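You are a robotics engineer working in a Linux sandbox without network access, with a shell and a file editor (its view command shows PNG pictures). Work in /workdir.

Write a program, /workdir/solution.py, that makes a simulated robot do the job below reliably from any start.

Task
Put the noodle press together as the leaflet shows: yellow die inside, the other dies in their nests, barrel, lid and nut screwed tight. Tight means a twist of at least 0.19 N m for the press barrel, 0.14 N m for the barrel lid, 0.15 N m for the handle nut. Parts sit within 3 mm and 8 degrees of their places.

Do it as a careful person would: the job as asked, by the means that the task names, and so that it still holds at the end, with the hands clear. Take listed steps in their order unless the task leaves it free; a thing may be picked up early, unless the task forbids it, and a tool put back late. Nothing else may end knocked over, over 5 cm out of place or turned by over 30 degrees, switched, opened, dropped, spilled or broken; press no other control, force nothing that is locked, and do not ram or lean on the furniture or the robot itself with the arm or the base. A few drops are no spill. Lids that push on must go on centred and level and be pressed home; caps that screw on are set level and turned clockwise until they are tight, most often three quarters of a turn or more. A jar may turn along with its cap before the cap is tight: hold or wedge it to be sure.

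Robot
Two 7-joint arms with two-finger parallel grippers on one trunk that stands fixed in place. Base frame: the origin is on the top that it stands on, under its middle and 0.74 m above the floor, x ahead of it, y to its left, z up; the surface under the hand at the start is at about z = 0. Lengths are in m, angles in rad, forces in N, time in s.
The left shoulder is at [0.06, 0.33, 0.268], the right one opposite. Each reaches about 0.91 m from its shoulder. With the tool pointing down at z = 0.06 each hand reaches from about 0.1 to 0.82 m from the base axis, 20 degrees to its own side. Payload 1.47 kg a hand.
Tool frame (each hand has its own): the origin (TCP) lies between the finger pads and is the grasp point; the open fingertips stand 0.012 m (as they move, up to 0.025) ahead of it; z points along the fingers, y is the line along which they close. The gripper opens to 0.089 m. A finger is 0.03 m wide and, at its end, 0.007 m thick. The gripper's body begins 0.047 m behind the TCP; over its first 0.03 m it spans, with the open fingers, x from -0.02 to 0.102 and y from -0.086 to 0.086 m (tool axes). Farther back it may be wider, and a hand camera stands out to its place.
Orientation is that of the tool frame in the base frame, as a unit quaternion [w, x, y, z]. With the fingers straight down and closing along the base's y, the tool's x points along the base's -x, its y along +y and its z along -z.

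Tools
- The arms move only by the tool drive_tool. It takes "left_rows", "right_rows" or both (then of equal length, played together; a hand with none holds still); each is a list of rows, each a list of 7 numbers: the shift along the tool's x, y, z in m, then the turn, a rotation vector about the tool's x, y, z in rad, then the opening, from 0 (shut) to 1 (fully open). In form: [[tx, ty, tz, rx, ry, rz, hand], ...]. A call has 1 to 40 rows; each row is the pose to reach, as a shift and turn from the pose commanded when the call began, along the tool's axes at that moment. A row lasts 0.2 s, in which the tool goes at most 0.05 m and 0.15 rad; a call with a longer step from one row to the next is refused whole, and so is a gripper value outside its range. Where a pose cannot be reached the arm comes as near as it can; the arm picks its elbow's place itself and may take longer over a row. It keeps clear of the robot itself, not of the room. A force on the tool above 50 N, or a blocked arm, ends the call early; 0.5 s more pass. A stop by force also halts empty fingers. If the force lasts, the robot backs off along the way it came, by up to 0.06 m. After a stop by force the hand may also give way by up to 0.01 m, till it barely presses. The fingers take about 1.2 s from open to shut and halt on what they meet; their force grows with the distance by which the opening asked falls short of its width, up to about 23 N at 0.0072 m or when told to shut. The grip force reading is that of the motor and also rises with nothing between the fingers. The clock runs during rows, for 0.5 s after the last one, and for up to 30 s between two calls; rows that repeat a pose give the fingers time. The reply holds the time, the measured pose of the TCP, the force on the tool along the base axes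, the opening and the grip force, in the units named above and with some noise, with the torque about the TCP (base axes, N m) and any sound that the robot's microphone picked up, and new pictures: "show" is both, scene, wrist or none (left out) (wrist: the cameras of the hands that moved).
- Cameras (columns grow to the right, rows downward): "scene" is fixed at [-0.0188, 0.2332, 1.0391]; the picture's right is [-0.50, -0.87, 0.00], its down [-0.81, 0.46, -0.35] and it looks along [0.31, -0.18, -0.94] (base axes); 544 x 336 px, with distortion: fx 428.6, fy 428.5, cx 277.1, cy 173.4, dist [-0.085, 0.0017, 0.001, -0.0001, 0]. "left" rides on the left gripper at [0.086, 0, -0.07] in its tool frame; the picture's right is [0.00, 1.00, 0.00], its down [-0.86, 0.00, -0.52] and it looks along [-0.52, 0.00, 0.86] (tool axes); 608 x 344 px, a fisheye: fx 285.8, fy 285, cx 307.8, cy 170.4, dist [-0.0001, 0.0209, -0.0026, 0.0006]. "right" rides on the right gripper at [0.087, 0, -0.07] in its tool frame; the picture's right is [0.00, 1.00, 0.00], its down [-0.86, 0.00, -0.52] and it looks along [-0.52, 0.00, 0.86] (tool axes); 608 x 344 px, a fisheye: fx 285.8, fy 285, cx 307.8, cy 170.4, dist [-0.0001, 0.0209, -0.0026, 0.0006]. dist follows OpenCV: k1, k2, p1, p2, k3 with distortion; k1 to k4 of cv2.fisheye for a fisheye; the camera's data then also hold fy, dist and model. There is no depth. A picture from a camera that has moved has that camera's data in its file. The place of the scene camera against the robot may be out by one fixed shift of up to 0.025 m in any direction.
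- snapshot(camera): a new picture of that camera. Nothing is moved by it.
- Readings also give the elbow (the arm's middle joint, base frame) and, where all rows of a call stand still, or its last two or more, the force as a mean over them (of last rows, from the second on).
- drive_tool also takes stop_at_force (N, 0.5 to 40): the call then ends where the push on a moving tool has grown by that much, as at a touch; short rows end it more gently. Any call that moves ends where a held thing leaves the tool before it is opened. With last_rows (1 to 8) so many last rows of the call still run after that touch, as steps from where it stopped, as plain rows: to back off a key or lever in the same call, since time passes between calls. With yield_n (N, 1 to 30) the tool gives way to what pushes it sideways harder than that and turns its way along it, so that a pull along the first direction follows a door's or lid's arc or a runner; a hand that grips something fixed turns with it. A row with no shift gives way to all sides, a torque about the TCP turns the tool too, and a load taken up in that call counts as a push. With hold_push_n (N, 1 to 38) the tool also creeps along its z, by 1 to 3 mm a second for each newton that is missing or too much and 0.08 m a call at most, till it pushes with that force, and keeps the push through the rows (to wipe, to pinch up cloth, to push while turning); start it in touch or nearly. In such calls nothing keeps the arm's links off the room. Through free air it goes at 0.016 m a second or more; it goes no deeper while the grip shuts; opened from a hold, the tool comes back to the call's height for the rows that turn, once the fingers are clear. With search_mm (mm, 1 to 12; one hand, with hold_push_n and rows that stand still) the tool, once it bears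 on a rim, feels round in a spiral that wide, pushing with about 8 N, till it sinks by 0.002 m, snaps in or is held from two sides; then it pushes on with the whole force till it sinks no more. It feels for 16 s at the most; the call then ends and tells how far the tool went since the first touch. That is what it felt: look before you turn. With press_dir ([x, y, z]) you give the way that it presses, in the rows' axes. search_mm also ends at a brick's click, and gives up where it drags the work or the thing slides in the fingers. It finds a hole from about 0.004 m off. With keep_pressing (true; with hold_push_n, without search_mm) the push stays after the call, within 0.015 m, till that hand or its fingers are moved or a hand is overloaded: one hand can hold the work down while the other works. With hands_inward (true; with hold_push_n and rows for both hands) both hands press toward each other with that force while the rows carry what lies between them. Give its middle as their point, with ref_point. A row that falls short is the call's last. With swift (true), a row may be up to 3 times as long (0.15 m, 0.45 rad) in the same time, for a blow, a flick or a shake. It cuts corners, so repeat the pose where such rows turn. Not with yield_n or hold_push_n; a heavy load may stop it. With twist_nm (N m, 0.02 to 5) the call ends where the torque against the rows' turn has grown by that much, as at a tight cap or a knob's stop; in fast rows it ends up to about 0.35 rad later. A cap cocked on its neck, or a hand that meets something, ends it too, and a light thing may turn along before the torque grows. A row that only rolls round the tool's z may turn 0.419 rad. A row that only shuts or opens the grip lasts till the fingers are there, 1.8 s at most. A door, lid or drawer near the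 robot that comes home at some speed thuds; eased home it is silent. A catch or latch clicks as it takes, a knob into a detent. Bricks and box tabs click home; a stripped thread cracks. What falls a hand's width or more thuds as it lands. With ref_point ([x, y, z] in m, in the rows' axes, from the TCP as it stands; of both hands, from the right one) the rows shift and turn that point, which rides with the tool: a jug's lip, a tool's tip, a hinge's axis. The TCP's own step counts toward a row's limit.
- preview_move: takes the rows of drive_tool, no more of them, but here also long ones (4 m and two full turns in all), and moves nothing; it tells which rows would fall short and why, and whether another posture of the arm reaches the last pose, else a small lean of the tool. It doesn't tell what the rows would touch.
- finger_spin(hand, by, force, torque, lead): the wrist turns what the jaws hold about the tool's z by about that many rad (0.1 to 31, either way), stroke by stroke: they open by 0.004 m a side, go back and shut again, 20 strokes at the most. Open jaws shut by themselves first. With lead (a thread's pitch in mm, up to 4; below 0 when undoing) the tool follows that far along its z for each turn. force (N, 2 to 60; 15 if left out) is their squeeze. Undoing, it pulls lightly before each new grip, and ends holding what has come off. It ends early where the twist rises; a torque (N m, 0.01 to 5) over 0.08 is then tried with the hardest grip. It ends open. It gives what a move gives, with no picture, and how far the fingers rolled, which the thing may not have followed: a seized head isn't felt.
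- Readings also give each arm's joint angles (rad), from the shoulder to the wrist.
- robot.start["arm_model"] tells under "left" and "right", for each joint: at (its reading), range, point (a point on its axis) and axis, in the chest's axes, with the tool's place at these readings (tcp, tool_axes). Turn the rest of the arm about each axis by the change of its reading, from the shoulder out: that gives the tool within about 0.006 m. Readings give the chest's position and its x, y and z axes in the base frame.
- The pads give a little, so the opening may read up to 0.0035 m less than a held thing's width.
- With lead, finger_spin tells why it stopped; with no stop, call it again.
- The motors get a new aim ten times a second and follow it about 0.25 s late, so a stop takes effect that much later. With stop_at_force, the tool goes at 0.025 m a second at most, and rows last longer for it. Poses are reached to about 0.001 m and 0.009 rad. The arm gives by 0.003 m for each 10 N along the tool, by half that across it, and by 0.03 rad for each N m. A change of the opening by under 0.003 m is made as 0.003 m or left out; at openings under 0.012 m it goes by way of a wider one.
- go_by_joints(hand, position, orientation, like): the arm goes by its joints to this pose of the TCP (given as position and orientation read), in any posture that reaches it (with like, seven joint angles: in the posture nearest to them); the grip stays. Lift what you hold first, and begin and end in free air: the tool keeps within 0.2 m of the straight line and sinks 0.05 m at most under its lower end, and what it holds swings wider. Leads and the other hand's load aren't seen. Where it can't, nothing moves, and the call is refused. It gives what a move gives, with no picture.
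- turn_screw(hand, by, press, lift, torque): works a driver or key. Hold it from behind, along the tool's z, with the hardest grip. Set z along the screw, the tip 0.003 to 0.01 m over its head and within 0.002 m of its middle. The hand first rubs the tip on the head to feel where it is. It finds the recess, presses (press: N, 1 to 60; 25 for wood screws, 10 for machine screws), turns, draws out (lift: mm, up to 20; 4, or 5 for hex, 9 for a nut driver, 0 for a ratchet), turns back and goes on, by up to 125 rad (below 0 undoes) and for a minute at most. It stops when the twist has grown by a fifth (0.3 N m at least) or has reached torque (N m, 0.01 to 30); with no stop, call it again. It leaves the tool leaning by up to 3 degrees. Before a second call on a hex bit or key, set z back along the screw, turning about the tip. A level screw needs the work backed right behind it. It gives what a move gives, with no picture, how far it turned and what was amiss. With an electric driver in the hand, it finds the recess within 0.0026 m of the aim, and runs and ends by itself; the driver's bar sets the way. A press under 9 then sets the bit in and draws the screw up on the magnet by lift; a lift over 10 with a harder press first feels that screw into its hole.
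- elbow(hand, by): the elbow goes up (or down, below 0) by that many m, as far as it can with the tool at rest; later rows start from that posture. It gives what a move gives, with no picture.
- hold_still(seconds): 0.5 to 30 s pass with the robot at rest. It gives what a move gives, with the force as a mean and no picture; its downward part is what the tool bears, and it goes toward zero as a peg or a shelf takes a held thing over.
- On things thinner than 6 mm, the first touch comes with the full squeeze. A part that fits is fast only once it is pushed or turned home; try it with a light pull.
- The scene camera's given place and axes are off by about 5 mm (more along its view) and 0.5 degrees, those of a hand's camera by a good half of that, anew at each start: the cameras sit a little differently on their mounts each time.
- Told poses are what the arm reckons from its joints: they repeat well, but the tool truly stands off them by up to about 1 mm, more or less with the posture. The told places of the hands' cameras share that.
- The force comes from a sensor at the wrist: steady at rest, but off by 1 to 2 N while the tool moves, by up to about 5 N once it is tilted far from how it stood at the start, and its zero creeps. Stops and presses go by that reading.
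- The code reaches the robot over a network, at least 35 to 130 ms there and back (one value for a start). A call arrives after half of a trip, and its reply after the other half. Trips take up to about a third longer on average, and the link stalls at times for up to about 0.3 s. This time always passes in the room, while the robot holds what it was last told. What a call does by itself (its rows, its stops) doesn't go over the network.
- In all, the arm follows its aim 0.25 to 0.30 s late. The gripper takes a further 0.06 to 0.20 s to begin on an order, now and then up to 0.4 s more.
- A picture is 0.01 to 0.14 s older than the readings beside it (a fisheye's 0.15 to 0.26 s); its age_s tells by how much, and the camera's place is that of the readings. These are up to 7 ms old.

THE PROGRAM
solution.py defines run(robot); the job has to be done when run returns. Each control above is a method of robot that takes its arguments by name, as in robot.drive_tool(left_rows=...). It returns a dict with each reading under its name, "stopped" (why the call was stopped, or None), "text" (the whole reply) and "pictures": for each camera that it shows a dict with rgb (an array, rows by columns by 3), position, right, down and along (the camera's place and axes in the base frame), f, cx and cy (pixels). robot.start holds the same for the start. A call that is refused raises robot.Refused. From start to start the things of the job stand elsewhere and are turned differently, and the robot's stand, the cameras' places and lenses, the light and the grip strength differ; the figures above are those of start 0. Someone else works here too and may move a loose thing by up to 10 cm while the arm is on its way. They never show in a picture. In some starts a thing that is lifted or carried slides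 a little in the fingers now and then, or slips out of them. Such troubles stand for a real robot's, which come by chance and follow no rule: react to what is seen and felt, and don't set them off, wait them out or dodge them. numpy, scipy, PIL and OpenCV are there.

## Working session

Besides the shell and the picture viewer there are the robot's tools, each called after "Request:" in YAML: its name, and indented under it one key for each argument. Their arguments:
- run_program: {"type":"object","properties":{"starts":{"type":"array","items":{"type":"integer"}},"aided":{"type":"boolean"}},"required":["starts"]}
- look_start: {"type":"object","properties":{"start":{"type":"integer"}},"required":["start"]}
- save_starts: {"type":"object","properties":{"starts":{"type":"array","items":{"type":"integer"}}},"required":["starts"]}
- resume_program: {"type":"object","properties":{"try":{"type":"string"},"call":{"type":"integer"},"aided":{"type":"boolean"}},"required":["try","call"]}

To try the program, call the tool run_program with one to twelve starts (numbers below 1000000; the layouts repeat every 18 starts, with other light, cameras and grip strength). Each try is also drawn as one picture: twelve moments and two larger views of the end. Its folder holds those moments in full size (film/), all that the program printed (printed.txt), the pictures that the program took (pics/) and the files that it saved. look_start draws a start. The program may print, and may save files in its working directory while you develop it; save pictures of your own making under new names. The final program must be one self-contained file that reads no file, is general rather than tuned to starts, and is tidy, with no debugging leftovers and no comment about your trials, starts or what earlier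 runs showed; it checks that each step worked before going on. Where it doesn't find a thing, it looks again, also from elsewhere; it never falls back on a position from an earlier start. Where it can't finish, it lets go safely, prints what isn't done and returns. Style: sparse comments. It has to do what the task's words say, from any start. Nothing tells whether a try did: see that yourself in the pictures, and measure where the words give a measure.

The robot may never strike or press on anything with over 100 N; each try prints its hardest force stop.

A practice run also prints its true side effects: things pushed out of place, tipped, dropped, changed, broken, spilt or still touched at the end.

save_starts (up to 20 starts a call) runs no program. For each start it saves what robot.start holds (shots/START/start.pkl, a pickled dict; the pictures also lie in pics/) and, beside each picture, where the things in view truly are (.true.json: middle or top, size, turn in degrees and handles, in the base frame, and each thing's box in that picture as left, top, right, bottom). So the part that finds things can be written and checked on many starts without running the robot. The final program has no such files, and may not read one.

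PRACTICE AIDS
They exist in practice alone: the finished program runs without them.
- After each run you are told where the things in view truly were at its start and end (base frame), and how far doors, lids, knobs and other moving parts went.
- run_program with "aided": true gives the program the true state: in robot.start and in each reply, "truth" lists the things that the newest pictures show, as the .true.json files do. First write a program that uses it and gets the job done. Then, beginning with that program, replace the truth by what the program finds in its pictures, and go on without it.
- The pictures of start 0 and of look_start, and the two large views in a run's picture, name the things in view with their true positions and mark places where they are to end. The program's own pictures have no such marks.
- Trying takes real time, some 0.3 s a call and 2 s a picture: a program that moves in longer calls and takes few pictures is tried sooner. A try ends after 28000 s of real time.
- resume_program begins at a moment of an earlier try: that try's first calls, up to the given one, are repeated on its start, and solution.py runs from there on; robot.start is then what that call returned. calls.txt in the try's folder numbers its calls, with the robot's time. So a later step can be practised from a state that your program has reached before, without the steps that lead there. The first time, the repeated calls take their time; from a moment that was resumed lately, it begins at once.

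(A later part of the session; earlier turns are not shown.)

```bash
cd /workdir && cat src/a_geom.py src/b_arm.py
```

```text
"""Put the noodle press together with two arms, guided by the hand cameras and by touch."""
import itertools

import cv2
import numpy as np
from scipy.optimize import linear_sum_assignment
from scipy.sparse.csgraph import dijkstra
from scipy.spatial import Delaunay
from scipy.spatial.transform import Rotation

PI = np.pi
HANDS = ("left", "right")


class Trouble(Exception):
    """A step did not work."""


# ---------------------------------------------------------------- poses (4 x 4 matrices)

def pose(x=0.0, y=0.0, z=0.0, yaw=0.0, pitch=0.0, roll=0.0):
    T = np.eye(4)
    T[:3, :3] = Rotation.from_euler("ZYX", [yaw, pitch, roll]).as_matrix()
    T[:3, 3] = x, y, z
    return T


def from_vector(v):
    T = np.eye(4)
    T[:3, :3] = Rotation.from_rotvec(v[3:]).as_matrix()
    T[:3, 3] = v[:3]
    return T


def to_vector(T):
    return np.r_[T[:3, 3], Rotation.from_matrix(T[:3, :3]).as_rotvec()]


def inverse(T):
    return np.linalg.inv(T)


def carry(T, points):
    return points @ np.swapaxes(T[..., :3, :3], -1, -2) + T[..., None, :3, 3]


def shifted(T, shift):
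    T = T.copy()
    T[..., :3, 3] += shift
    return T


def raised(T, height):
    return shifted(T, (0, 0, height))


def downward(point, heading, lean=0.0):
    """Tool pointing down with its camera looking along `heading`; lean tips the fingers back."""
    return pose(*point, heading) @ np.diag([-1.0, 1, -1, 1]) @ pose(pitch=lean)


def yaw_of(T):
    return np.arctan2(T[1, 0], T[0, 0])


def tilt_of(T):
    return np.arccos(np.clip(T[2, 2], -1, 1))


def wrap(angle, period=2 * PI):
    return (angle + period / 2) % period - period / 2


def aligned(T, like, period):
    """T turned about its own z by whole periods (with 0, freely), as near as it gets to `like`."""
    turn = yaw_of(inverse(T) @ like)
    return T @ pose(yaw=turn - wrap(turn, period) if period else turn)


def norm(v):
    return np.sqrt((np.asarray(v) ** 2).sum(-1))


def turns(count):
    return np.arange(count) * 2 * PI / count


# ---------------------------------------------------------------- shapes

class Solid:
    """A box, or with a radius a cylinder or tube about its z."""

    def __init__(self, frame, half, radius=0.0, bore=0.0):
        self.frame, self.half, self.radius, self.bore = frame, np.array(half), radius, bore

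    def moved(self, T):
        return Solid(T @ self.frame, self.half, self.radius, self.bore)

    def corners(self):
        ring = np.c_[np.cos(turns(16)), np.sin(turns(16))].round(9)
        rim = self.radius * ring + np.sign(ring) * self.half[:2]
        return carry(self.frame, np.array([(x, y, side * self.half[2]) for x, y in rim for side in (-1, 1)]))

    def balls(self, spacing=0.014):
        """Spheres (x, y, z, r) that fill the solid."""
        half = self.half + (self.radius, self.radius, 0)
        r = half.min()
        counts = np.ceil(2 * (half - r) / max(spacing, r) - 1e-6).astype(int) + 1
        grid = np.array(list(itertools.product(*map(np.linspace, r - half, half - r, counts))))
        if self.radius:
            grid[:, :2] *= np.minimum(1, (self.radius - r) / (norm(grid[:, :2]) + 1e-9))[:, None]
        return np.c_[carry(self.frame, grid), np.full(len(grid), r)]


def box(x, y, z):
    """From (low, high) along each axis, in mm; a lone number stands for plus and minus."""
    low, high = np.array([(-a, a) if np.isscalar(a) else a for a in (x, y, z)]).T / 1000
    return Solid(pose(*(low + high) / 2), (high - low) / 2)


def disc(radius, low, high, bore=0.0, x=0.0, y=0.0):
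    """In mm."""
    return Solid(pose(x / 1000, y / 1000, (low + high) / 2000), (0, 0, (high - low) / 2000), radius / 1000, bore / 1000)


def placed(shape, T):
    return [solid.moved(T) for solid in shape]


def balls_of(shape):
    return np.vstack([solid.balls() for solid in shape])


def distance(solids, points):
    """From each point to the nearest solid; below zero inside one."""
    flat = points.reshape(-1, 3)
    nearest = np.full(len(flat), np.inf)
    for solid in solids:
        out = np.abs((flat - solid.frame[:3, 3]) @ solid.frame[:3, :3]) - solid.half
        side = np.hypot(out[:, 0], out[:, 1]) - solid.radius if solid.radius else out[:, :2].max(1)
        gap = np.hypot(np.maximum(side, 0), np.maximum(out[:, 2], 0)) + np.minimum(np.maximum(side, out[:, 2]), 0)
        nearest = np.minimum(nearest, gap)
    return nearest.reshape(points.shape[:-1])


# Each thing has its origin in the middle of its foot, and z up as it stands in the press.
DIES = ("green die", "orange die", "blue die", "yellow die")
RING_Y, NEST_Y, NEST_PITCH = 37.0, -48.0, 65.5
BOARD = pose(0, -0.095, 0, roll=np.radians(62))
SHAPES = {
    "stand": [box(101.8, 84.8, (0, 10)), disc(41, 69.3, 70, 25.6, y=RING_Y)]
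    + [box(x, (RING_Y - 11.2, RING_Y + 11.2), (69.3, 70)) for x in ((-72.4, -39), (39, 72.4))]
    + [disc(7.5, 10, 69.3, x=x, y=RING_Y) for x in (-62, 62)]
    + [disc(2.5, 70, 78.7, x=x, y=RING_Y + y) for x in (-36, 36) for y in (-11, 11)],
    **{name: [disc(25.5, 0.8, 8.2)] for name in DIES},
    "holder": [disc(29.45, 6.5, 29.7, 26.55), disc(25, 0, 8, 19.5)] + [box(x, 6, (6.5, 13)) for x in ((-40, -29), (29, 40))],
    "rest": [box(35.5, 35.5, (0, 2))] + [box(x, 35, (2, 14)) for x in ((-14, -8.2), (8.2, 14))],
    "gasket": [disc(25.7, 0.5, 4.5, 22.8)],
    "barrel": [disc(25.5, 0, 10.5), disc(27.4, 10.5, 43.3), disc(25.5, 43.3, 69.5), disc(25.5, 69.5, 80), disc(22.5, 0, 80)],
    "plunger": [disc(22.2, 0.5, 9.7), disc(6, 9.7, 104.3), box(4, 4, (104.3, 121)), disc(3, 121, 131.5)],
    "lid": [disc(29.1, 0.4, 17.7, 6.3)],
    "buffer ring": [disc(13.95, 1, 11, 6.5)],
    "handle": [box(59.8, 12, (0, 16)), box(4.5, 4.5, (16, 16.01))],
    "nut": [disc(12.6, 0.7, 16.3)],
    "leaflet": placed([box(210, (0, 297), (-1, 0))], BOARD),
}
BEHIND_LEAFLET = [box(3000, (97, 3000), (-800, 2000)), box(210, (-90, 97), (0, 8)), box(210, (-45, 97), (0, 90)),
                  box(210, (0, 97), (0, 175))]


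# ---------------------------------------------------------------- the robot's body

MAX_WIDTH = 0.0888


def reach_of_tips(width):
    """How far the fingertips stand ahead of the TCP; they swing on 55 mm links."""
    return np.sqrt(0.055 ** 2 - (width / 2 - 0.0089) ** 2) - 0.03


def finger_shape(width):
    w, t = 500 * width, 1000 * reach_of_tips(width)
    one = [box(15, (w, w + 7), (t - 11, t)), box(15, (w, w + 12.5), (t - 42, t - 11)),
           box(12, (w - 2, w + 24), (t - 62, t - 42))]
    return one + placed(one, pose(yaw=PI))


def hand_balls(width):
    """Spheres (x, y, z, r) in the tool frame, with the room that they are to keep."""
    fingers = balls_of(finger_shape(width)) + (0, 0, 0, 0.001)
    knuckle = 0.044 + 0.4 * width, -0.042 - 0.3 * width
    body = [(0, side * knuckle[0], knuckle[1], 0.014) for side in (-1, 1)]
    body += [(0, y, z, r) for y in (-0.03, 0, 0.03) for z, r in ((-0.068, 0.03), (-0.1, 0.036), (-0.135, 0.04))]
    body += [(0, 0, -0.175, 0.046), (-0.04, 0, -0.102, 0.032), (0.06, 0, -0.108, 0.014), (0.093, 0, -0.083, 0.027)]
    return np.vstack([fingers, body])


MAST = np.array([(0, 0, 0.02, 0.055)] + [(x, 0, 0.092, 0.035) for x in (-0.09, -0.045, 0, 0.045)]
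                + [(0.02 - z / 4, 0, z, 0.032) for z in np.arange(0.13, 1.0, 0.04)])


def rodrigues(axis, angle):
    K = np.cross(np.eye(3), axis)
    return np.eye(3) + np.sin(angle)[:, None, None] * K + (1 - np.cos(angle))[:, None, None] * (K @ K)


class Arm:
    """Kinematics of one arm; postures come in batches, a row each."""

    def __init__(self, model, chest):
        self.zero = np.array(model["at"])
        self.low, self.high = np.array(model["range"]).T
        self.points = np.array(model["point"]) + chest
        self.axes = np.array(model["axis"]) / norm(model["axis"])[:, None]
        self.tool = pose(*np.array(model["tcp"]) + chest)
        self.tool[:3, :3] = Rotation.from_matrix(np.array(model["tool_axes"]).T).as_matrix()
        self.base, self.roll_sense = self.points[0, :2], np.sign(self.axes[6] @ self.tool[:3, 2])
        self.random = np.random.default_rng(0)
        self.column = np.array([(*self.base, z, 0.05) for z in np.arange(0.04, 0.25, 0.03)] + [(*self.base, -0.015, 0.07)])

    def forward(self, q):
        """Tool poses, and a point on and the direction of each joint's axis."""
        R, t = np.tile(np.eye(3), (len(q), 1, 1)), np.zeros((len(q), 3))
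        points, axes = [], []
        for point, axis, angle in zip(self.points, self.axes, (q - self.zero).T):
            points.append(R @ point + t)
            axes.append(R @ axis)
            R = R @ rodrigues(axis, angle)
            t = points[-1] - R @ point
        T = np.tile(np.eye(4), (len(q), 1, 1))
        T[:, :3, :3], T[:, :3, 3] = R, t
        return T @ self.tool, np.stack(points, 1), np.stack(axes, 1)

    def follow(self, goals, q, steps=4):
        """Postures for the goal poses by the least joint motion, and whether they get there."""
        for step in range(steps + 1):
            T, points, axes = self.forward(q)
            shift = goals[:, :3, 3] - T[:, :3, 3]
            turn = Rotation.from_matrix(goals[:, :3, :3] @ T[:, :3, :3].transpose(0, 2, 1)).as_rotvec()
            if step == steps:
                return q, (norm(shift) < 3e-4) & (norm(turn) < 2e-3)
            J = np.concatenate([np.cross(axes, T[:, None, :3, 3] - points), 0.3 * axes], 2)
            error = np.c_[shift, 0.3 * turn][..., None]
            change = (J @ np.linalg.solve(J.transpose(0, 2, 1) @ J + 1e-4 * np.eye(6), error))[..., 0]
            q = q + change / np.maximum(1, np.abs(change).max(1, keepdims=True) / 0.5)

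    def postures(self, goals, tries=1):
        """`tries` postures for each goal, the plainest first, and whether they reach it."""
        goals = np.repeat(goals, tries, 0)
        number = np.arange(len(goals)) % tries
        wrist = goals[:, :2, 3] - 0.2 * goals[:, :2, 2] - self.base
        span = np.clip(norm(wrist), 0.2, 0.65)
        azimuth = np.arctan2(wrist[:, 1], wrist[:, 0]) * self.axes[0, 2]
        swing, zero = 0.6 * ((number + 1) // 2) * (-1) ** number, 0 * span
        q = np.c_[azimuth + swing, 2.5 * span - 0.9, -swing, 3.3 - 3 * span, zero, zero + 0.8, zero]
        q[number > 4] = self.random.uniform(self.low, self.high, q[number > 4].shape)
        x_axis = (goals[:, None, :3, 0] @ self.forward(q)[0][:, :3, :3])[:, 0]
        q[:, 6] += np.arctan2(x_axis[:, 1], x_axis[:, 0]) * self.roll_sense
        for _ in range(8):
            q[:, 1::2] = np.clip(q[:, 1::2], self.low[1::2] + 0.2, self.high[1::2] - 0.2)
            q, there = self.follow(goals, q)
        q[:, ::2] = wrap(q[:, ::2])
        return q, there

    def folded(self, bearings, radius, height, roll):
        """Postures with the tool pointing down at this distance from the base, and the last joint at `roll`."""
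        q = self.postures(np.array([pose(*self.base, height, a) @ downward((radius, 0, 0), 0) for a in bearings]))[0]
        q[:, 6] = roll
        return q

    def waypoints(self, ends, count):
        """Postures to pass between two ends: straight over them, or about `count` at random and some folded ones."""
        ways = self.random.uniform((-0.7, -0.7, 1), (0.7, 0.7, 1), (count // 15, 3)) if count else np.array([(0, 0, 1)])
        q, found = np.repeat(ends, len(ways), 0), []
        tools = self.forward(q)[0]
        for height in np.arange(0.05, 0.36, 0.08 if count else 0.05):
            q, there = self.follow(shifted(tools, height * np.tile(ways, (2, 1))), q, 8)
            found.append(q[there])
        if count:
            points = self.random.uniform((0.1, -0.35, 0.2), (0.5, 0.35, 0.5), (count, 3)) + (0, self.base[1], 0)
            q, there = self.postures(np.array([downward(p, 0) for p in points]), 3)
            q[:, 6] = self.random.uniform(-2.9, 2.9, len(q))
            found += [q[there]] + [self.folded(turns(10) + self.random.random(), 0.15, 0.46, roll) for roll in (-2.4, 2.4)]
        q = np.vstack(found)
        return q[self.slack(q) > 0.06]

    def slack(self, q):
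        return np.minimum(q - self.low, self.high - q).min(-1)

    def balls(self, q, load):
        """Spheres of the upper arm, of the forearm, and of the wrist with `load` (tool frame)."""
        T, P, A = self.forward(q)
        shoulder, top, elbow, wrist, flange = P[:, 1], P[:, 2], P[:, 3], P[:, 4], P[:, 6]
        root = wrist - A[:, 4] * ((wrist - elbow) * A[:, 4]).sum(1, keepdims=True)
        head = flange - A[:, 6] * ((flange - wrist) * A[:, 6]).sum(1, keepdims=True)

        def chain(a, b, count, radius):
            return np.stack([np.c_[a + (b - a) * k, np.full(len(q), radius)] for k in np.linspace(0, 1, count)], 1)

        def across(centre, axis, half, radius):
            return chain(centre - half * axis, centre + half * axis, 3, radius)

        upper = [across(shoulder + k * (top - shoulder), A[:, 1], 0.065, 0.052) for k in (0, 0.2, 0.4)]
        upper += [chain(shoulder + 0.6 * (top - shoulder), top, 3, 0.056)]
        fore = [across(elbow, A[:, 3], 0.05, 0.052), across(root, A[:, 3], 0.04, 0.052), chain(root, wrist, 8, 0.054)]
        hand = [across(wrist, A[:, 5], 0.035, 0.05), chain(head, head + 0.03 * T[:, :3, 2], 2, 0.048),
                np.dstack([carry(T, load[:, :3]), np.tile(load[:, 3], (len(q), 1))])]
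        return [np.concatenate(part, 1) for part in (upper, fore, hand)]


def ball_gap(a, b):
    """The least gap between two sets of spheres, for each posture."""
    square = (a[..., :3] ** 2).sum(-1)[..., None] + (b[..., :3] ** 2).sum(-1)[..., None, :]
    span = np.sqrt(np.maximum(square - 2 * a[..., :3] @ np.swapaxes(b[..., :3], -1, -2), 0))
    return (span - a[..., 3, None] - b[..., None, :, 3]).min((-1, -2))
```

```bash
cd /workdir && cat src/c_vision.py src/c_wfind.py
```

```text
# ---------------------------------------------------------------- seeing

FAR = 5.0
WOOD = np.float32([1.21, 1, 0.71])
TO_TONE = np.float32([[1 / 3, 1, 0], [1 / 3, -1, 1], [1 / 3, 0, -1]])


def sample(image, uv):
    flat = np.asarray(uv, np.float32).reshape(-1, 2)
    grid = np.resize(flat, (len(flat) // 1024 + 1, 1024, 2))
    values = cv2.remap(image, grid, None, cv2.INTER_LINEAR, borderMode=cv2.BORDER_CONSTANT)
    return values.reshape(grid.size // 2, -1)[:len(flat)].reshape(uv.shape[:-1] + image.shape[2:])


def edge_field(image, floor):
    """Direction of the colour edges as a doubled angle, of length near 1 where they stand above `floor`."""
    gx, gy = (cv2.Sobel(image, cv2.CV_32F, k, 1 - k, scale=1 / 8) for k in (1, 0))
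    xx, yy, xy = (cv2.GaussianBlur((a * b).sum(2), (0, 0), 0.8) for a, b in ((gx, gx), (gy, gy), (gx, gy)))
    return np.dstack([xx - yy, 2 * xy]) / (xx + yy + np.float32(floor) ** 2)[..., None]


def balanced(image, mask):
    """The picture, divided by the colour that the table has in it."""
    pixels = image[mask][::7] + 1
    tint = WOOD * np.median(pixels)
    for _ in range(2):
        like = norm((np.log(pixels / tint) @ TO_TONE)[:, 1:]) < 0.13
        if like.sum() > 500:
            tint = np.median(pixels[like], 0)
    return image / tint


class View:
    """A picture of a hand's fisheye camera. `mount` corrects the camera's told pose; its views share it."""

    def __init__(self, picture, mount, tool, width, robot_balls):
        self.mount, self.told = mount, pose(*picture["position"])
        self.told[:3, :3] = np.array([picture["right"], picture["down"], picture["along"]]).T
        self.focal, self.centre = np.array([picture["f"], picture["fy"]]), np.array([picture["cx"], picture["cy"]])
        self.bend = np.r_[picture["dist"][::-1], 1]
        image = cv2.GaussianBlur(np.asarray(picture["rgb"], np.float32), (0, 0), 0.6)
        self.range = self.unhidden(image.shape[:2], tool, width, robot_balls)
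        self.image = balanced(image, self.range == FAR)
        grain = norm(np.diff(self.image, axis=0))[self.range[1:] == FAR]
        self.floor = max(2.2 * np.median(grain), 0.02)

    @property
    def frame(self):
        return self.told @ self.mount

    @property
    def eye(self):
        return self.frame[:3, 3]

    def project(self, points):
        local = (points - self.eye) @ self.frame[:3, :3]
        side = np.hypot(local[..., 0], local[..., 1]) + 1e-12
        angle = np.minimum(np.arctan2(side, local[..., 2]), 1.7)
        return local[..., :2] * (angle * np.polyval(self.bend, angle ** 2) / side)[..., None] * self.focal + self.centre

    def unhidden(self, size, tool, width, robot_balls):
        """How far each pixel sees before the lens's rim or the robot is in the way."""
        free = np.full(size, FAR, np.float32)
        for ball in robot_balls[np.argsort(-norm(robot_balls[:, :3] - self.eye))]:
            ray = ball[:3] - self.eye
            if ray @ self.frame[:3, 2] > 0.3 * norm(ray) > 0.4 * ball[3]:
                a = np.cross(ray, (0.01, 0.02, 1))
                a, b = a / norm(a), np.cross(ray, a) / norm(ray) / norm(a)
                rim = ball[:3] + ball[3] * (np.outer(np.cos(turns(16)), a) + np.outer(np.sin(turns(16)), b))
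                cv2.fillPoly(free, [self.project(rim).astype(np.int32)], float(norm(ray)))
        margin = 0.001 if self.mount[:3, 3].any() else 0.004
        link = box(12, (500 * width - 4, 500 * width + 55), (-62, 1000 * reach_of_tips(width) - 55))
        for solid in placed(finger_shape(width) + [link, link.moved(pose(yaw=PI))], tool):
            corners = Solid(solid.frame, solid.half + margin).corners()
            cv2.fillConvexPoly(free, cv2.convexHull(self.project(corners).astype(np.int32)), 0)
        free[:3] = free[-3:] = free[:, :3] = free[:, -3:] = 0
        return free * cv2.circle(np.zeros(size, np.uint8), self.centre.astype(int), int(1.06 * self.focal[0]), 1, -1)

    def sees(self, points):
        return sample(self.range, np.round(self.project(points))) > norm(points - self.eye)


def hidden(solids, points, eye, skin=3e-4):
    """Whether a solid lies between each point and the eye."""
    covered = np.zeros(len(points), bool)
    for solid in solids:
        start = (points - solid.frame[:3, 3]) @ solid.frame[:3, :3]
        ray = (eye - points) @ solid.frame[:3, :3] + 1e-12

        def circle(radius):
            square = (ray[:, :2] ** 2).sum(1)
            middle = -(start[:, :2] * ray[:, :2]).sum(1) / square
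            half = np.sqrt(np.maximum(middle ** 2 - ((start[:, :2] ** 2).sum(1) - radius ** 2) / square, 0))
            return middle - half, middle + half

        bounds = np.sort([(sign * (solid.half - skin) - start) / ray for sign in (-1, 1)], 0)
        if solid.radius:
            bounds[:, :, 0] = bounds[:, :, 1] = circle(solid.radius - skin)
        enter, leave = np.maximum(bounds[0].max(1), 0), np.minimum(bounds[1].min(1), 1)
        if solid.bore:
            inner = circle(solid.bore + skin)
            leave = np.where((inner[0] <= enter) & (leave <= inner[1]), -1, leave)
        covered |= enter < leave
    return covered


def outline(solids, eye, angle):
    """Points and directions along the edges and silhouettes that the eye can see, about `angle` apart."""
    points, directions = [], []
    for solid in solids:
        half, lines, arcs = solid.half, [], []
        spacing = angle * norm(solid.frame[:3, 3] - eye)
        if solid.radius:
            local = carry(inverse(solid.frame), eye[None])[0]
            graze = np.arccos(min(solid.radius / (norm(local[:2]) + 1e-9), 1))
            facing = np.arctan2(local[1], local[0])
            for side in facing + np.array([-graze, graze] if graze else []):
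                lines.append((solid.radius * np.array([np.cos(side), np.sin(side), 0]), 2))
            for radius, z in itertools.product({solid.radius, solid.bore} - {0}, (-half[2], half[2])):
                a = facing + turns(int(2 * PI * radius / spacing) + 4)
                arcs.append((np.c_[radius * np.cos(a), radius * np.sin(a), z + 0 * a], np.c_[-np.sin(a), np.cos(a), 0 * a]))
        else:
            lines = [(np.roll((0, a, b), k) * half, k) for k in range(3) for a in (-1, 1) for b in (-1, 1)]
        for middle, k in lines:
            count = round(2 * half[k] / spacing)
            along = ((np.arange(count) + 0.5) / max(count, 1) * 2 - 1) * half[k]
            arcs.append((middle + np.outer(along, np.eye(3)[k]), np.tile(np.eye(3)[k], (count, 1))))
        points += [carry(solid.frame, p) for p, _ in arcs]
        directions += [d @ solid.frame[:3, :3].T for _, d in arcs]
    points, directions = np.vstack(points), np.vstack(directions)
    seen = ~hidden(solids, points, eye)
    return points[seen], directions[seen]


def trace(view, solids, blockers, pixels=3.0):
    """The visible outline: its points, and their places and normals in the picture."""
    points, directions = outline(solids, view.eye, pixels / view.focal[0])
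    seen = view.sees(points) & ~hidden(blockers, points, view.eye)
    points, directions = points[seen], directions[seen]
    uv = view.project(points)
    tangent = view.project(points + 1e-4 * directions) - uv
    return points, uv, tangent[:, ::-1] * (1, -1) / (norm(tangent)[:, None] + 1e-12)


def levers(view, shape, T, blockers, axes):
    """Places and normals of the outline, and how far it moves along them with a step of the shape or of the camera."""
    points, uv, normals = trace(view, placed(shape, T), blockers)
    pull = np.stack([((view.project(points + 1e-5 * axis) - uv) * normals).sum(1) for axis in np.eye(3)], 1) / 1e-5
    R = view.frame[:3, :3]
    return uv, normals, np.c_[pull @ axes, np.cross(points - T[:3, 3], pull) @ axes, -pull @ R, np.cross(view.eye - points, pull) @ R]


def stepped(T, step, axes):
    return shifted(from_vector(np.r_[0, 0, 0, axes @ step[3:6]]) @ shifted(T, -T[:3, 3]), T[:3, 3] + axes @ step[:3])


def edges_along(view, uv, normals, reach):
    """At every half pixel along each normal: the offset, the slope of the colour, and up to 1 where an edge lies."""
    offsets = np.arange(-2 * reach - 3, 2 * reach + 4) / 2
    along = normals[:, ::-1] * (1, -1)
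    profile = sum(sample(view.image, (uv + k * along)[:, None] + offsets[:, None] * normals[:, None]) for k in (-1, 0, 1)) / 3
    slope = norm(profile[:, 2:] - profile[:, :-2])
    before, here, after = slope[:, :-2], slope[:, 1:-1], slope[:, 2:]
    fine = np.clip(0.25 * (after - before) / np.maximum(2 * here - before - after, 1e-9), -0.25, 0.25)
    return offsets[2:-2] + fine, here, here ** 2 / (here ** 2 + (2 * view.floor) ** 2) * ((here >= before) & (here > after))


def fit(shape, T, views, leeway, blockers=(), axes=np.eye(3), reaches=(3, 2, 1.5), mount=None):
    """Move a shape onto the edges near it in the views; gives its pose and the share of its outline that shows as edges.
    `leeway` is the likely error of its shift and turn along `axes`. Given the views' `mount`, that is corrected too."""
    spread = np.r_[leeway, (0,) * 6 if mount is None else (0.003,) * 3 + (0.006,) * 3] + 1e-9
    total, support = np.zeros(12), 0.0
    for reach in reaches:
        rows = []
        for view in views:
            uv, normals, J = levers(view, shape, T, blockers, axes)
            offsets, slope, edges = edges_along(view, uv, normals, reach)
            best = np.arange(len(uv)), (edges * slope ** 0.25 * np.exp(-(offsets / reach) ** 2)).argmax(1)
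            rows.append((J, offsets[best], edges[best]))
        J, offset, weight = map(np.concatenate, zip(*rows))
        if len(J) < 10:
            return T, 0.0
        step = np.zeros(12)
        for scale in np.linspace(0.7, 0.3, 5) * reach:
            trust = weight / (1 + ((offset - J @ step) / scale) ** 2) ** 2 / 4
            step = np.linalg.solve((J.T * trust) @ J + np.diag(spread ** -2.0), J.T @ (trust * offset) - total / spread ** 2)
        support = np.mean(weight * np.exp(-0.5 * (offset - J @ step) ** 2 / 0.8 ** 2))
        total += step
        T = stepped(T, step, axes)
        if mount is not None:
            mount[:] = mount @ from_vector(step[6:])
    return T, support


SCATTER = np.random.default_rng(0).normal(size=(3000, 6)) * np.linspace(0.2, 1.4, 3000)[:, None]


def hunt(shape, T, views, leeway, blockers, axes, count):
    """The `count` poses, among many within the leeway, that put most of the outline onto edges."""
    steps, hits, moves = SCATTER * leeway, [], []
    for view in views:
        uv, normals, J = levers(view, shape, T, blockers, axes)
        if len(uv):
            edges = cv2.GaussianBlur(np.float32(edges_along(view, uv, normals, 30)[2]), (0, 1), 2)
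            moves.append(np.float32(J[:, :6] @ steps.T))
            hits.append(np.take_along_axis(edges, np.clip(2 * moves[-1] + 61.5, 0, 122).astype(int), 1))
    if not hits:
        return [T]
    merit, moves, poses = np.vstack(hits).mean(0), np.vstack(moves)[::5], []
    for _ in range(count):
        best = merit.argmax()
        poses.append(stepped(T, steps[best], axes))
        merit[np.mean((moves - moves[:, best, None]) ** 2, 0) < 4] = 0
    return poses


def best_fit(shape, guesses, views, leeway, blockers=(), axes=np.eye(3)):
    """Like fit, from the best of the poses round the guesses. The turn about z, which few edges may tell, has a hunt of its own."""
    starts = [start for T in guesses for start in hunt(shape, T, views, leeway, blockers, axes, 1 + 3 // len(guesses))]
    fits = [fit(shape, T, views, leeway, blockers, axes, (3, 2)) for T in starts]
    T = max(fits, key=lambda result: result[1])[0]
    T = hunt(shape, T, views, np.r_[np.zeros(5), leeway[5]], blockers, axes, 1)[0]
    return fit(shape, T, views, leeway, blockers, axes, (2, 1.5))


# ---------------------------------------------------------------- finding things on the table

CELL = 0.0025
ON_TABLE = (0.004, 0.004, 0, 0, 0, 0.1)


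class Look:
    """How a thing that lies at `rest` shows from above. Its section at `height` repeats after a turn of `period`;
    `variants` are poses that only its whole outline tells apart. A tone is the log of brightness, red / green and
    green / blue against the table's, each with its spread; `usual` is the score of a plain sighting."""

    def __init__(self, name, usual, height, tone, period=0.0, variants=(np.eye(4),), rest=np.eye(4), section=None):
        self.name, self.usual, self.height, self.tone, self.variants, self.rest = name, usual, height, tone, variants, rest
        self.shape = placed(SHAPES[name], rest)
        inside, outside = section or (self.shape, [])
        reach = norm(balls_of(inside + outside)[:, :2]).max() + 0.012 if period else 0.03
        self.yaws = -np.arange(0, period, 0.002 / reach + 0.025) if period else [0.0]
        count = 3 * int(reach / CELL) + 16
        steps = np.arange(-count, count + 1) * CELL / 3
        points = np.dstack(np.meshgrid(steps, steps, height - 0.004)).reshape(-1, 3)
        mask, around = (np.float32(hidden(solids, points, np.array([0, 0, 50.0]))).reshape(len(steps), -1)
                        for solids in (inside, outside))
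        if not outside:
            around = cv2.dilate(mask, cv2.getStructuringElement(cv2.MORPH_ELLIPSE, (25, 25))) - mask
        self.masks = np.dstack([mask, around])

    def templates(self, yaw):
        size = len(self.masks)
        turned = cv2.warpAffine(self.masks, cv2.getRotationMatrix2D((size // 2,) * 2, -np.degrees(yaw), 1), (size, size))
        inside, around = cv2.resize(turned, (size // 3,) * 2, interpolation=cv2.INTER_AREA).transpose(2, 0, 1)
        edges = edge_field(np.dstack([inside] * 3), 0.5)
        return inside / inside.sum() - around / around.sum(), edges / norm(edges).sum()


GREY, DARK = [(-0.15, 0.08), (-0.24, 0.1)], [(-0.95, 0.45), (-0.14, 0.1), (-0.22, 0.15)]
RED, TABLE = [(-0.55, 0.6), (0.46, 0.18), (-0.03, 0.15)], [(0, 0.6), (0, 0.07), (0, 0.1)]
LEAFLET_FOOT = [box(210, (-95, -65), (0, 1))], [box(210, (-110, -95), (0, 1))] + [box(x, (-100, -65), (0, 1)) for x in ((-300, -215), (215, 300))]
LOOKS = [
    Look("leaflet", 0.4, 0, [(0.3, 0.5), (-0.12, 0.1), (-0.2, 0.1)], PI, section=LEAFLET_FOOT),
    Look("stand", 0.27, 0.01, [(-0.6, 0.6), (0.62, 0.25), (-0.18, 0.15)], PI, [pose(), pose(yaw=PI)]),
    Look("green die", 0.4, 0.01, [(-0.3, 0.6), (-0.64, 0.25), (0.2, 0.25)]),
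    Look("orange die", 0.4, 0.01, [(-0.2, 0.6), (0.39, 0.13), (0.33, 0.25)]),
    Look("blue die", 0.4, 0.01, [(-0.2, 0.6), (-0.55, 0.2), (-0.68, 0.2)]),
    Look("yellow die", 0.4, 0.01, [(-0.1, 0.6), (0.05, 0.12), (0.8, 0.35)]),
    Look("gasket", 0.25, 0.018, RED, rest=pose(z=0.014)),
    Look("plunger", 0.45, 0.01, [(0.25, 0.4), *GREY]),
    Look("buffer ring", 0.45, 0.01, DARK),
    Look("nut", 0.55, 0.018, DARK),
    Look("lid", 0.45, 0.018, [(0.1, 0.7), *GREY]),
    Look("holder", 0.28, 0.03, [(0, 0.7), (-0.11, 0.08), (-0.18, 0.1)], variants=[pose(yaw=a) for a in turns(16)[:8]]),
    Look("barrel", 0.33, 0.03, [(0.1, 0.7), *GREY], PI, [pose(), pose(yaw=PI)], pose(-0.04, 0, 0.0274, pitch=PI / 2)),
    Look("handle", 0.42, 0.018, [(-0.3, 0.4), (0.14, 0.07), (0.14, 0.1)], PI),
]
HANDLED_LOOKS = [
    Look("gasket", 0.25, 0.005, RED),
    Look("barrel", 0.3, 0.08, [(-1, 0.45), (0.02, 0.07), (0.09, 0.13)], 0, [pose(), pose(z=0.08, roll=PI)], section=([disc(23, 0, 80)], [])),
]


def sharpness(view, points):
    """How much of the picture a level patch at each point takes."""
    ray = view.eye - points
    return view.sees(points) * np.maximum(ray[..., 2], 0) / norm(ray) ** 3


def best_views(views, point, count=4):
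    around = point + 0.02 * np.array([(1, 0, 0), (0, 1, 0), (-1, 0, 0), (0, -1, 0), (0, 0, 0)])
    merits = np.array([sharpness(view, around).mean() for view in views])
    return [views[k] for k in np.argsort(-merits)[:count] if merits[k] > 0.2 * merits.max()]


def printed(T, views):
    """Near 1 where the views agree on print in the plane of a leaflet at T."""
    face = carry(T @ BOARD, np.dstack(np.meshgrid(np.arange(-0.2, 0.2, 0.004), np.arange(0.01, 0.29, 0.004), 0.0)))
    marks = []
    for view in views:
        grey = sample(view.image, view.project(face)).mean(2)
        mark = cv2.GaussianBlur(grey, (0, 0), 1.5) - cv2.GaussianBlur(grey, (0, 0), 5)
        marks.append(mark * cv2.erode(np.uint8(view.sees(face)), np.ones((9, 9))))
    return np.clip(np.mean(np.sum(marks, 0) ** 2 - np.sum(np.square(marks), 0)) / 0.03, 0, 1)


class Plan:
    """The views, laid onto level planes round a centre."""

    def __init__(self, views, looks, centre, half):
        self.views, self.looks, self.layers = views, looks, {}
        self.grid = np.dstack(np.meshgrid(*(np.arange(c - h, c + h, CELL) for c, h in zip(centre, half)), 0.0))

    def layer(self, height):
        """At this height: how well each place is seen, how like the table and each look it is, and its edges."""
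        if height not in self.layers:
            tones = {"table": TABLE, **{look: look.tone for look in self.looks if look.height == height}}
            points, total, edges, likeness = self.grid + (0, 0, height), 0.1, 0, dict.fromkeys(tones, 0)
            for view in self.views:
                merit = cv2.erode(np.float32(sharpness(view, points)), np.ones((3, 3)))
                image = sample(view.image, view.project(points))
                total += merit
                edges += merit[..., None] * edge_field(image, view.floor * np.sqrt(merit + 1) * CELL * view.focal[0])
                seen = np.log((image + 0.1) / 1.1) @ TO_TONE
                for key, tone in tones.items():
                    middle, spread = np.float32(tone).T
                    likeness[key] += merit * np.exp((seen - middle) ** 2 @ (-0.5 / spread ** 2))
            self.layers = {height: (1 - 0.1 / total, {key: like / total for key, like in likeness.items()}, edges / total[..., None])}
        return self.layers[height]

    def proposals(self, look, taken, count):
        """The likeliest poses on the table and off the solids `taken`, and how well the colour stands out at each."""
        seen, likenesses, edges = self.layer(look.height)
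        likeness, window = likenesses[look], (len(look.masks) // 3 + 12,) * 2
        on_table = cv2.blur(likenesses["table"], window) > 0.33 * cv2.blur(seen, window)
        best = np.full((3,) + likeness.shape, -1.0, np.float32)
        for yaw in look.yaws:
            patch, rim = look.templates(yaw)
            colour, *lines = (cv2.filter2D(image, -1, template, borderType=cv2.BORDER_CONSTANT) for image, template
                              in ((likeness, patch), (edges[..., 0], rim[..., 0]), (edges[..., 1], rim[..., 1])))
            merit = colour + sum(lines)
            better = merit > best[0]
            best[0][better], best[1][better], best[2][better] = merit[better], colour[better], yaw
        peaks = (best[0] == cv2.dilate(best[0], np.ones((13, 13)))) & (best[1] > 0.04) & (on_table | (look.name == "leaflet"))
        found = np.c_[best[:, peaks].T, self.grid[peaks]]
        found = found[distance(taken, found[:, 3:] + (0, 0, 0.005)) > 0.008]
        return [(pose(x, y, 0, yaw), colour) for _, colour, yaw, x, y, _ in found[np.argsort(-found[:, 0])[:count]]]

    def find(self, names, taken):
        """The poses of those of the named things that show well enough; no two share a place."""
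        places, best = [], {}
        for look in sorted(self.looks, key=lambda look: look.height):
            for T, colour in self.proposals(look, taken, 4):
                views = best_views(self.views, T[:3, 3] + (0, 0, look.height))
                if not views:
                    continue
                T, support = best_fit(look.shape, [T @ variant for variant in look.variants], views, ON_TABLE, taken)
                if look.name == "leaflet":
                    support *= printed(T, self.views)
                places.append(T[:3, 3])
                key = names.index(look.name), np.argmax(norm(places - T[:3, 3]) < 0.035)
                sighting = support * np.sqrt(colour) / look.usual, T @ look.rest
                best[key] = max(sighting, best.get(key, sighting), key=lambda s: s[0])
        scores = np.zeros((len(names), len(places)))
        for key, (score, _) in best.items():
            scores[key] = score * (score > 0.55)
        return {names[i]: best[i, j][1] for i, j in zip(*linear_sum_assignment(-scores)) if scores[i, j]}
```

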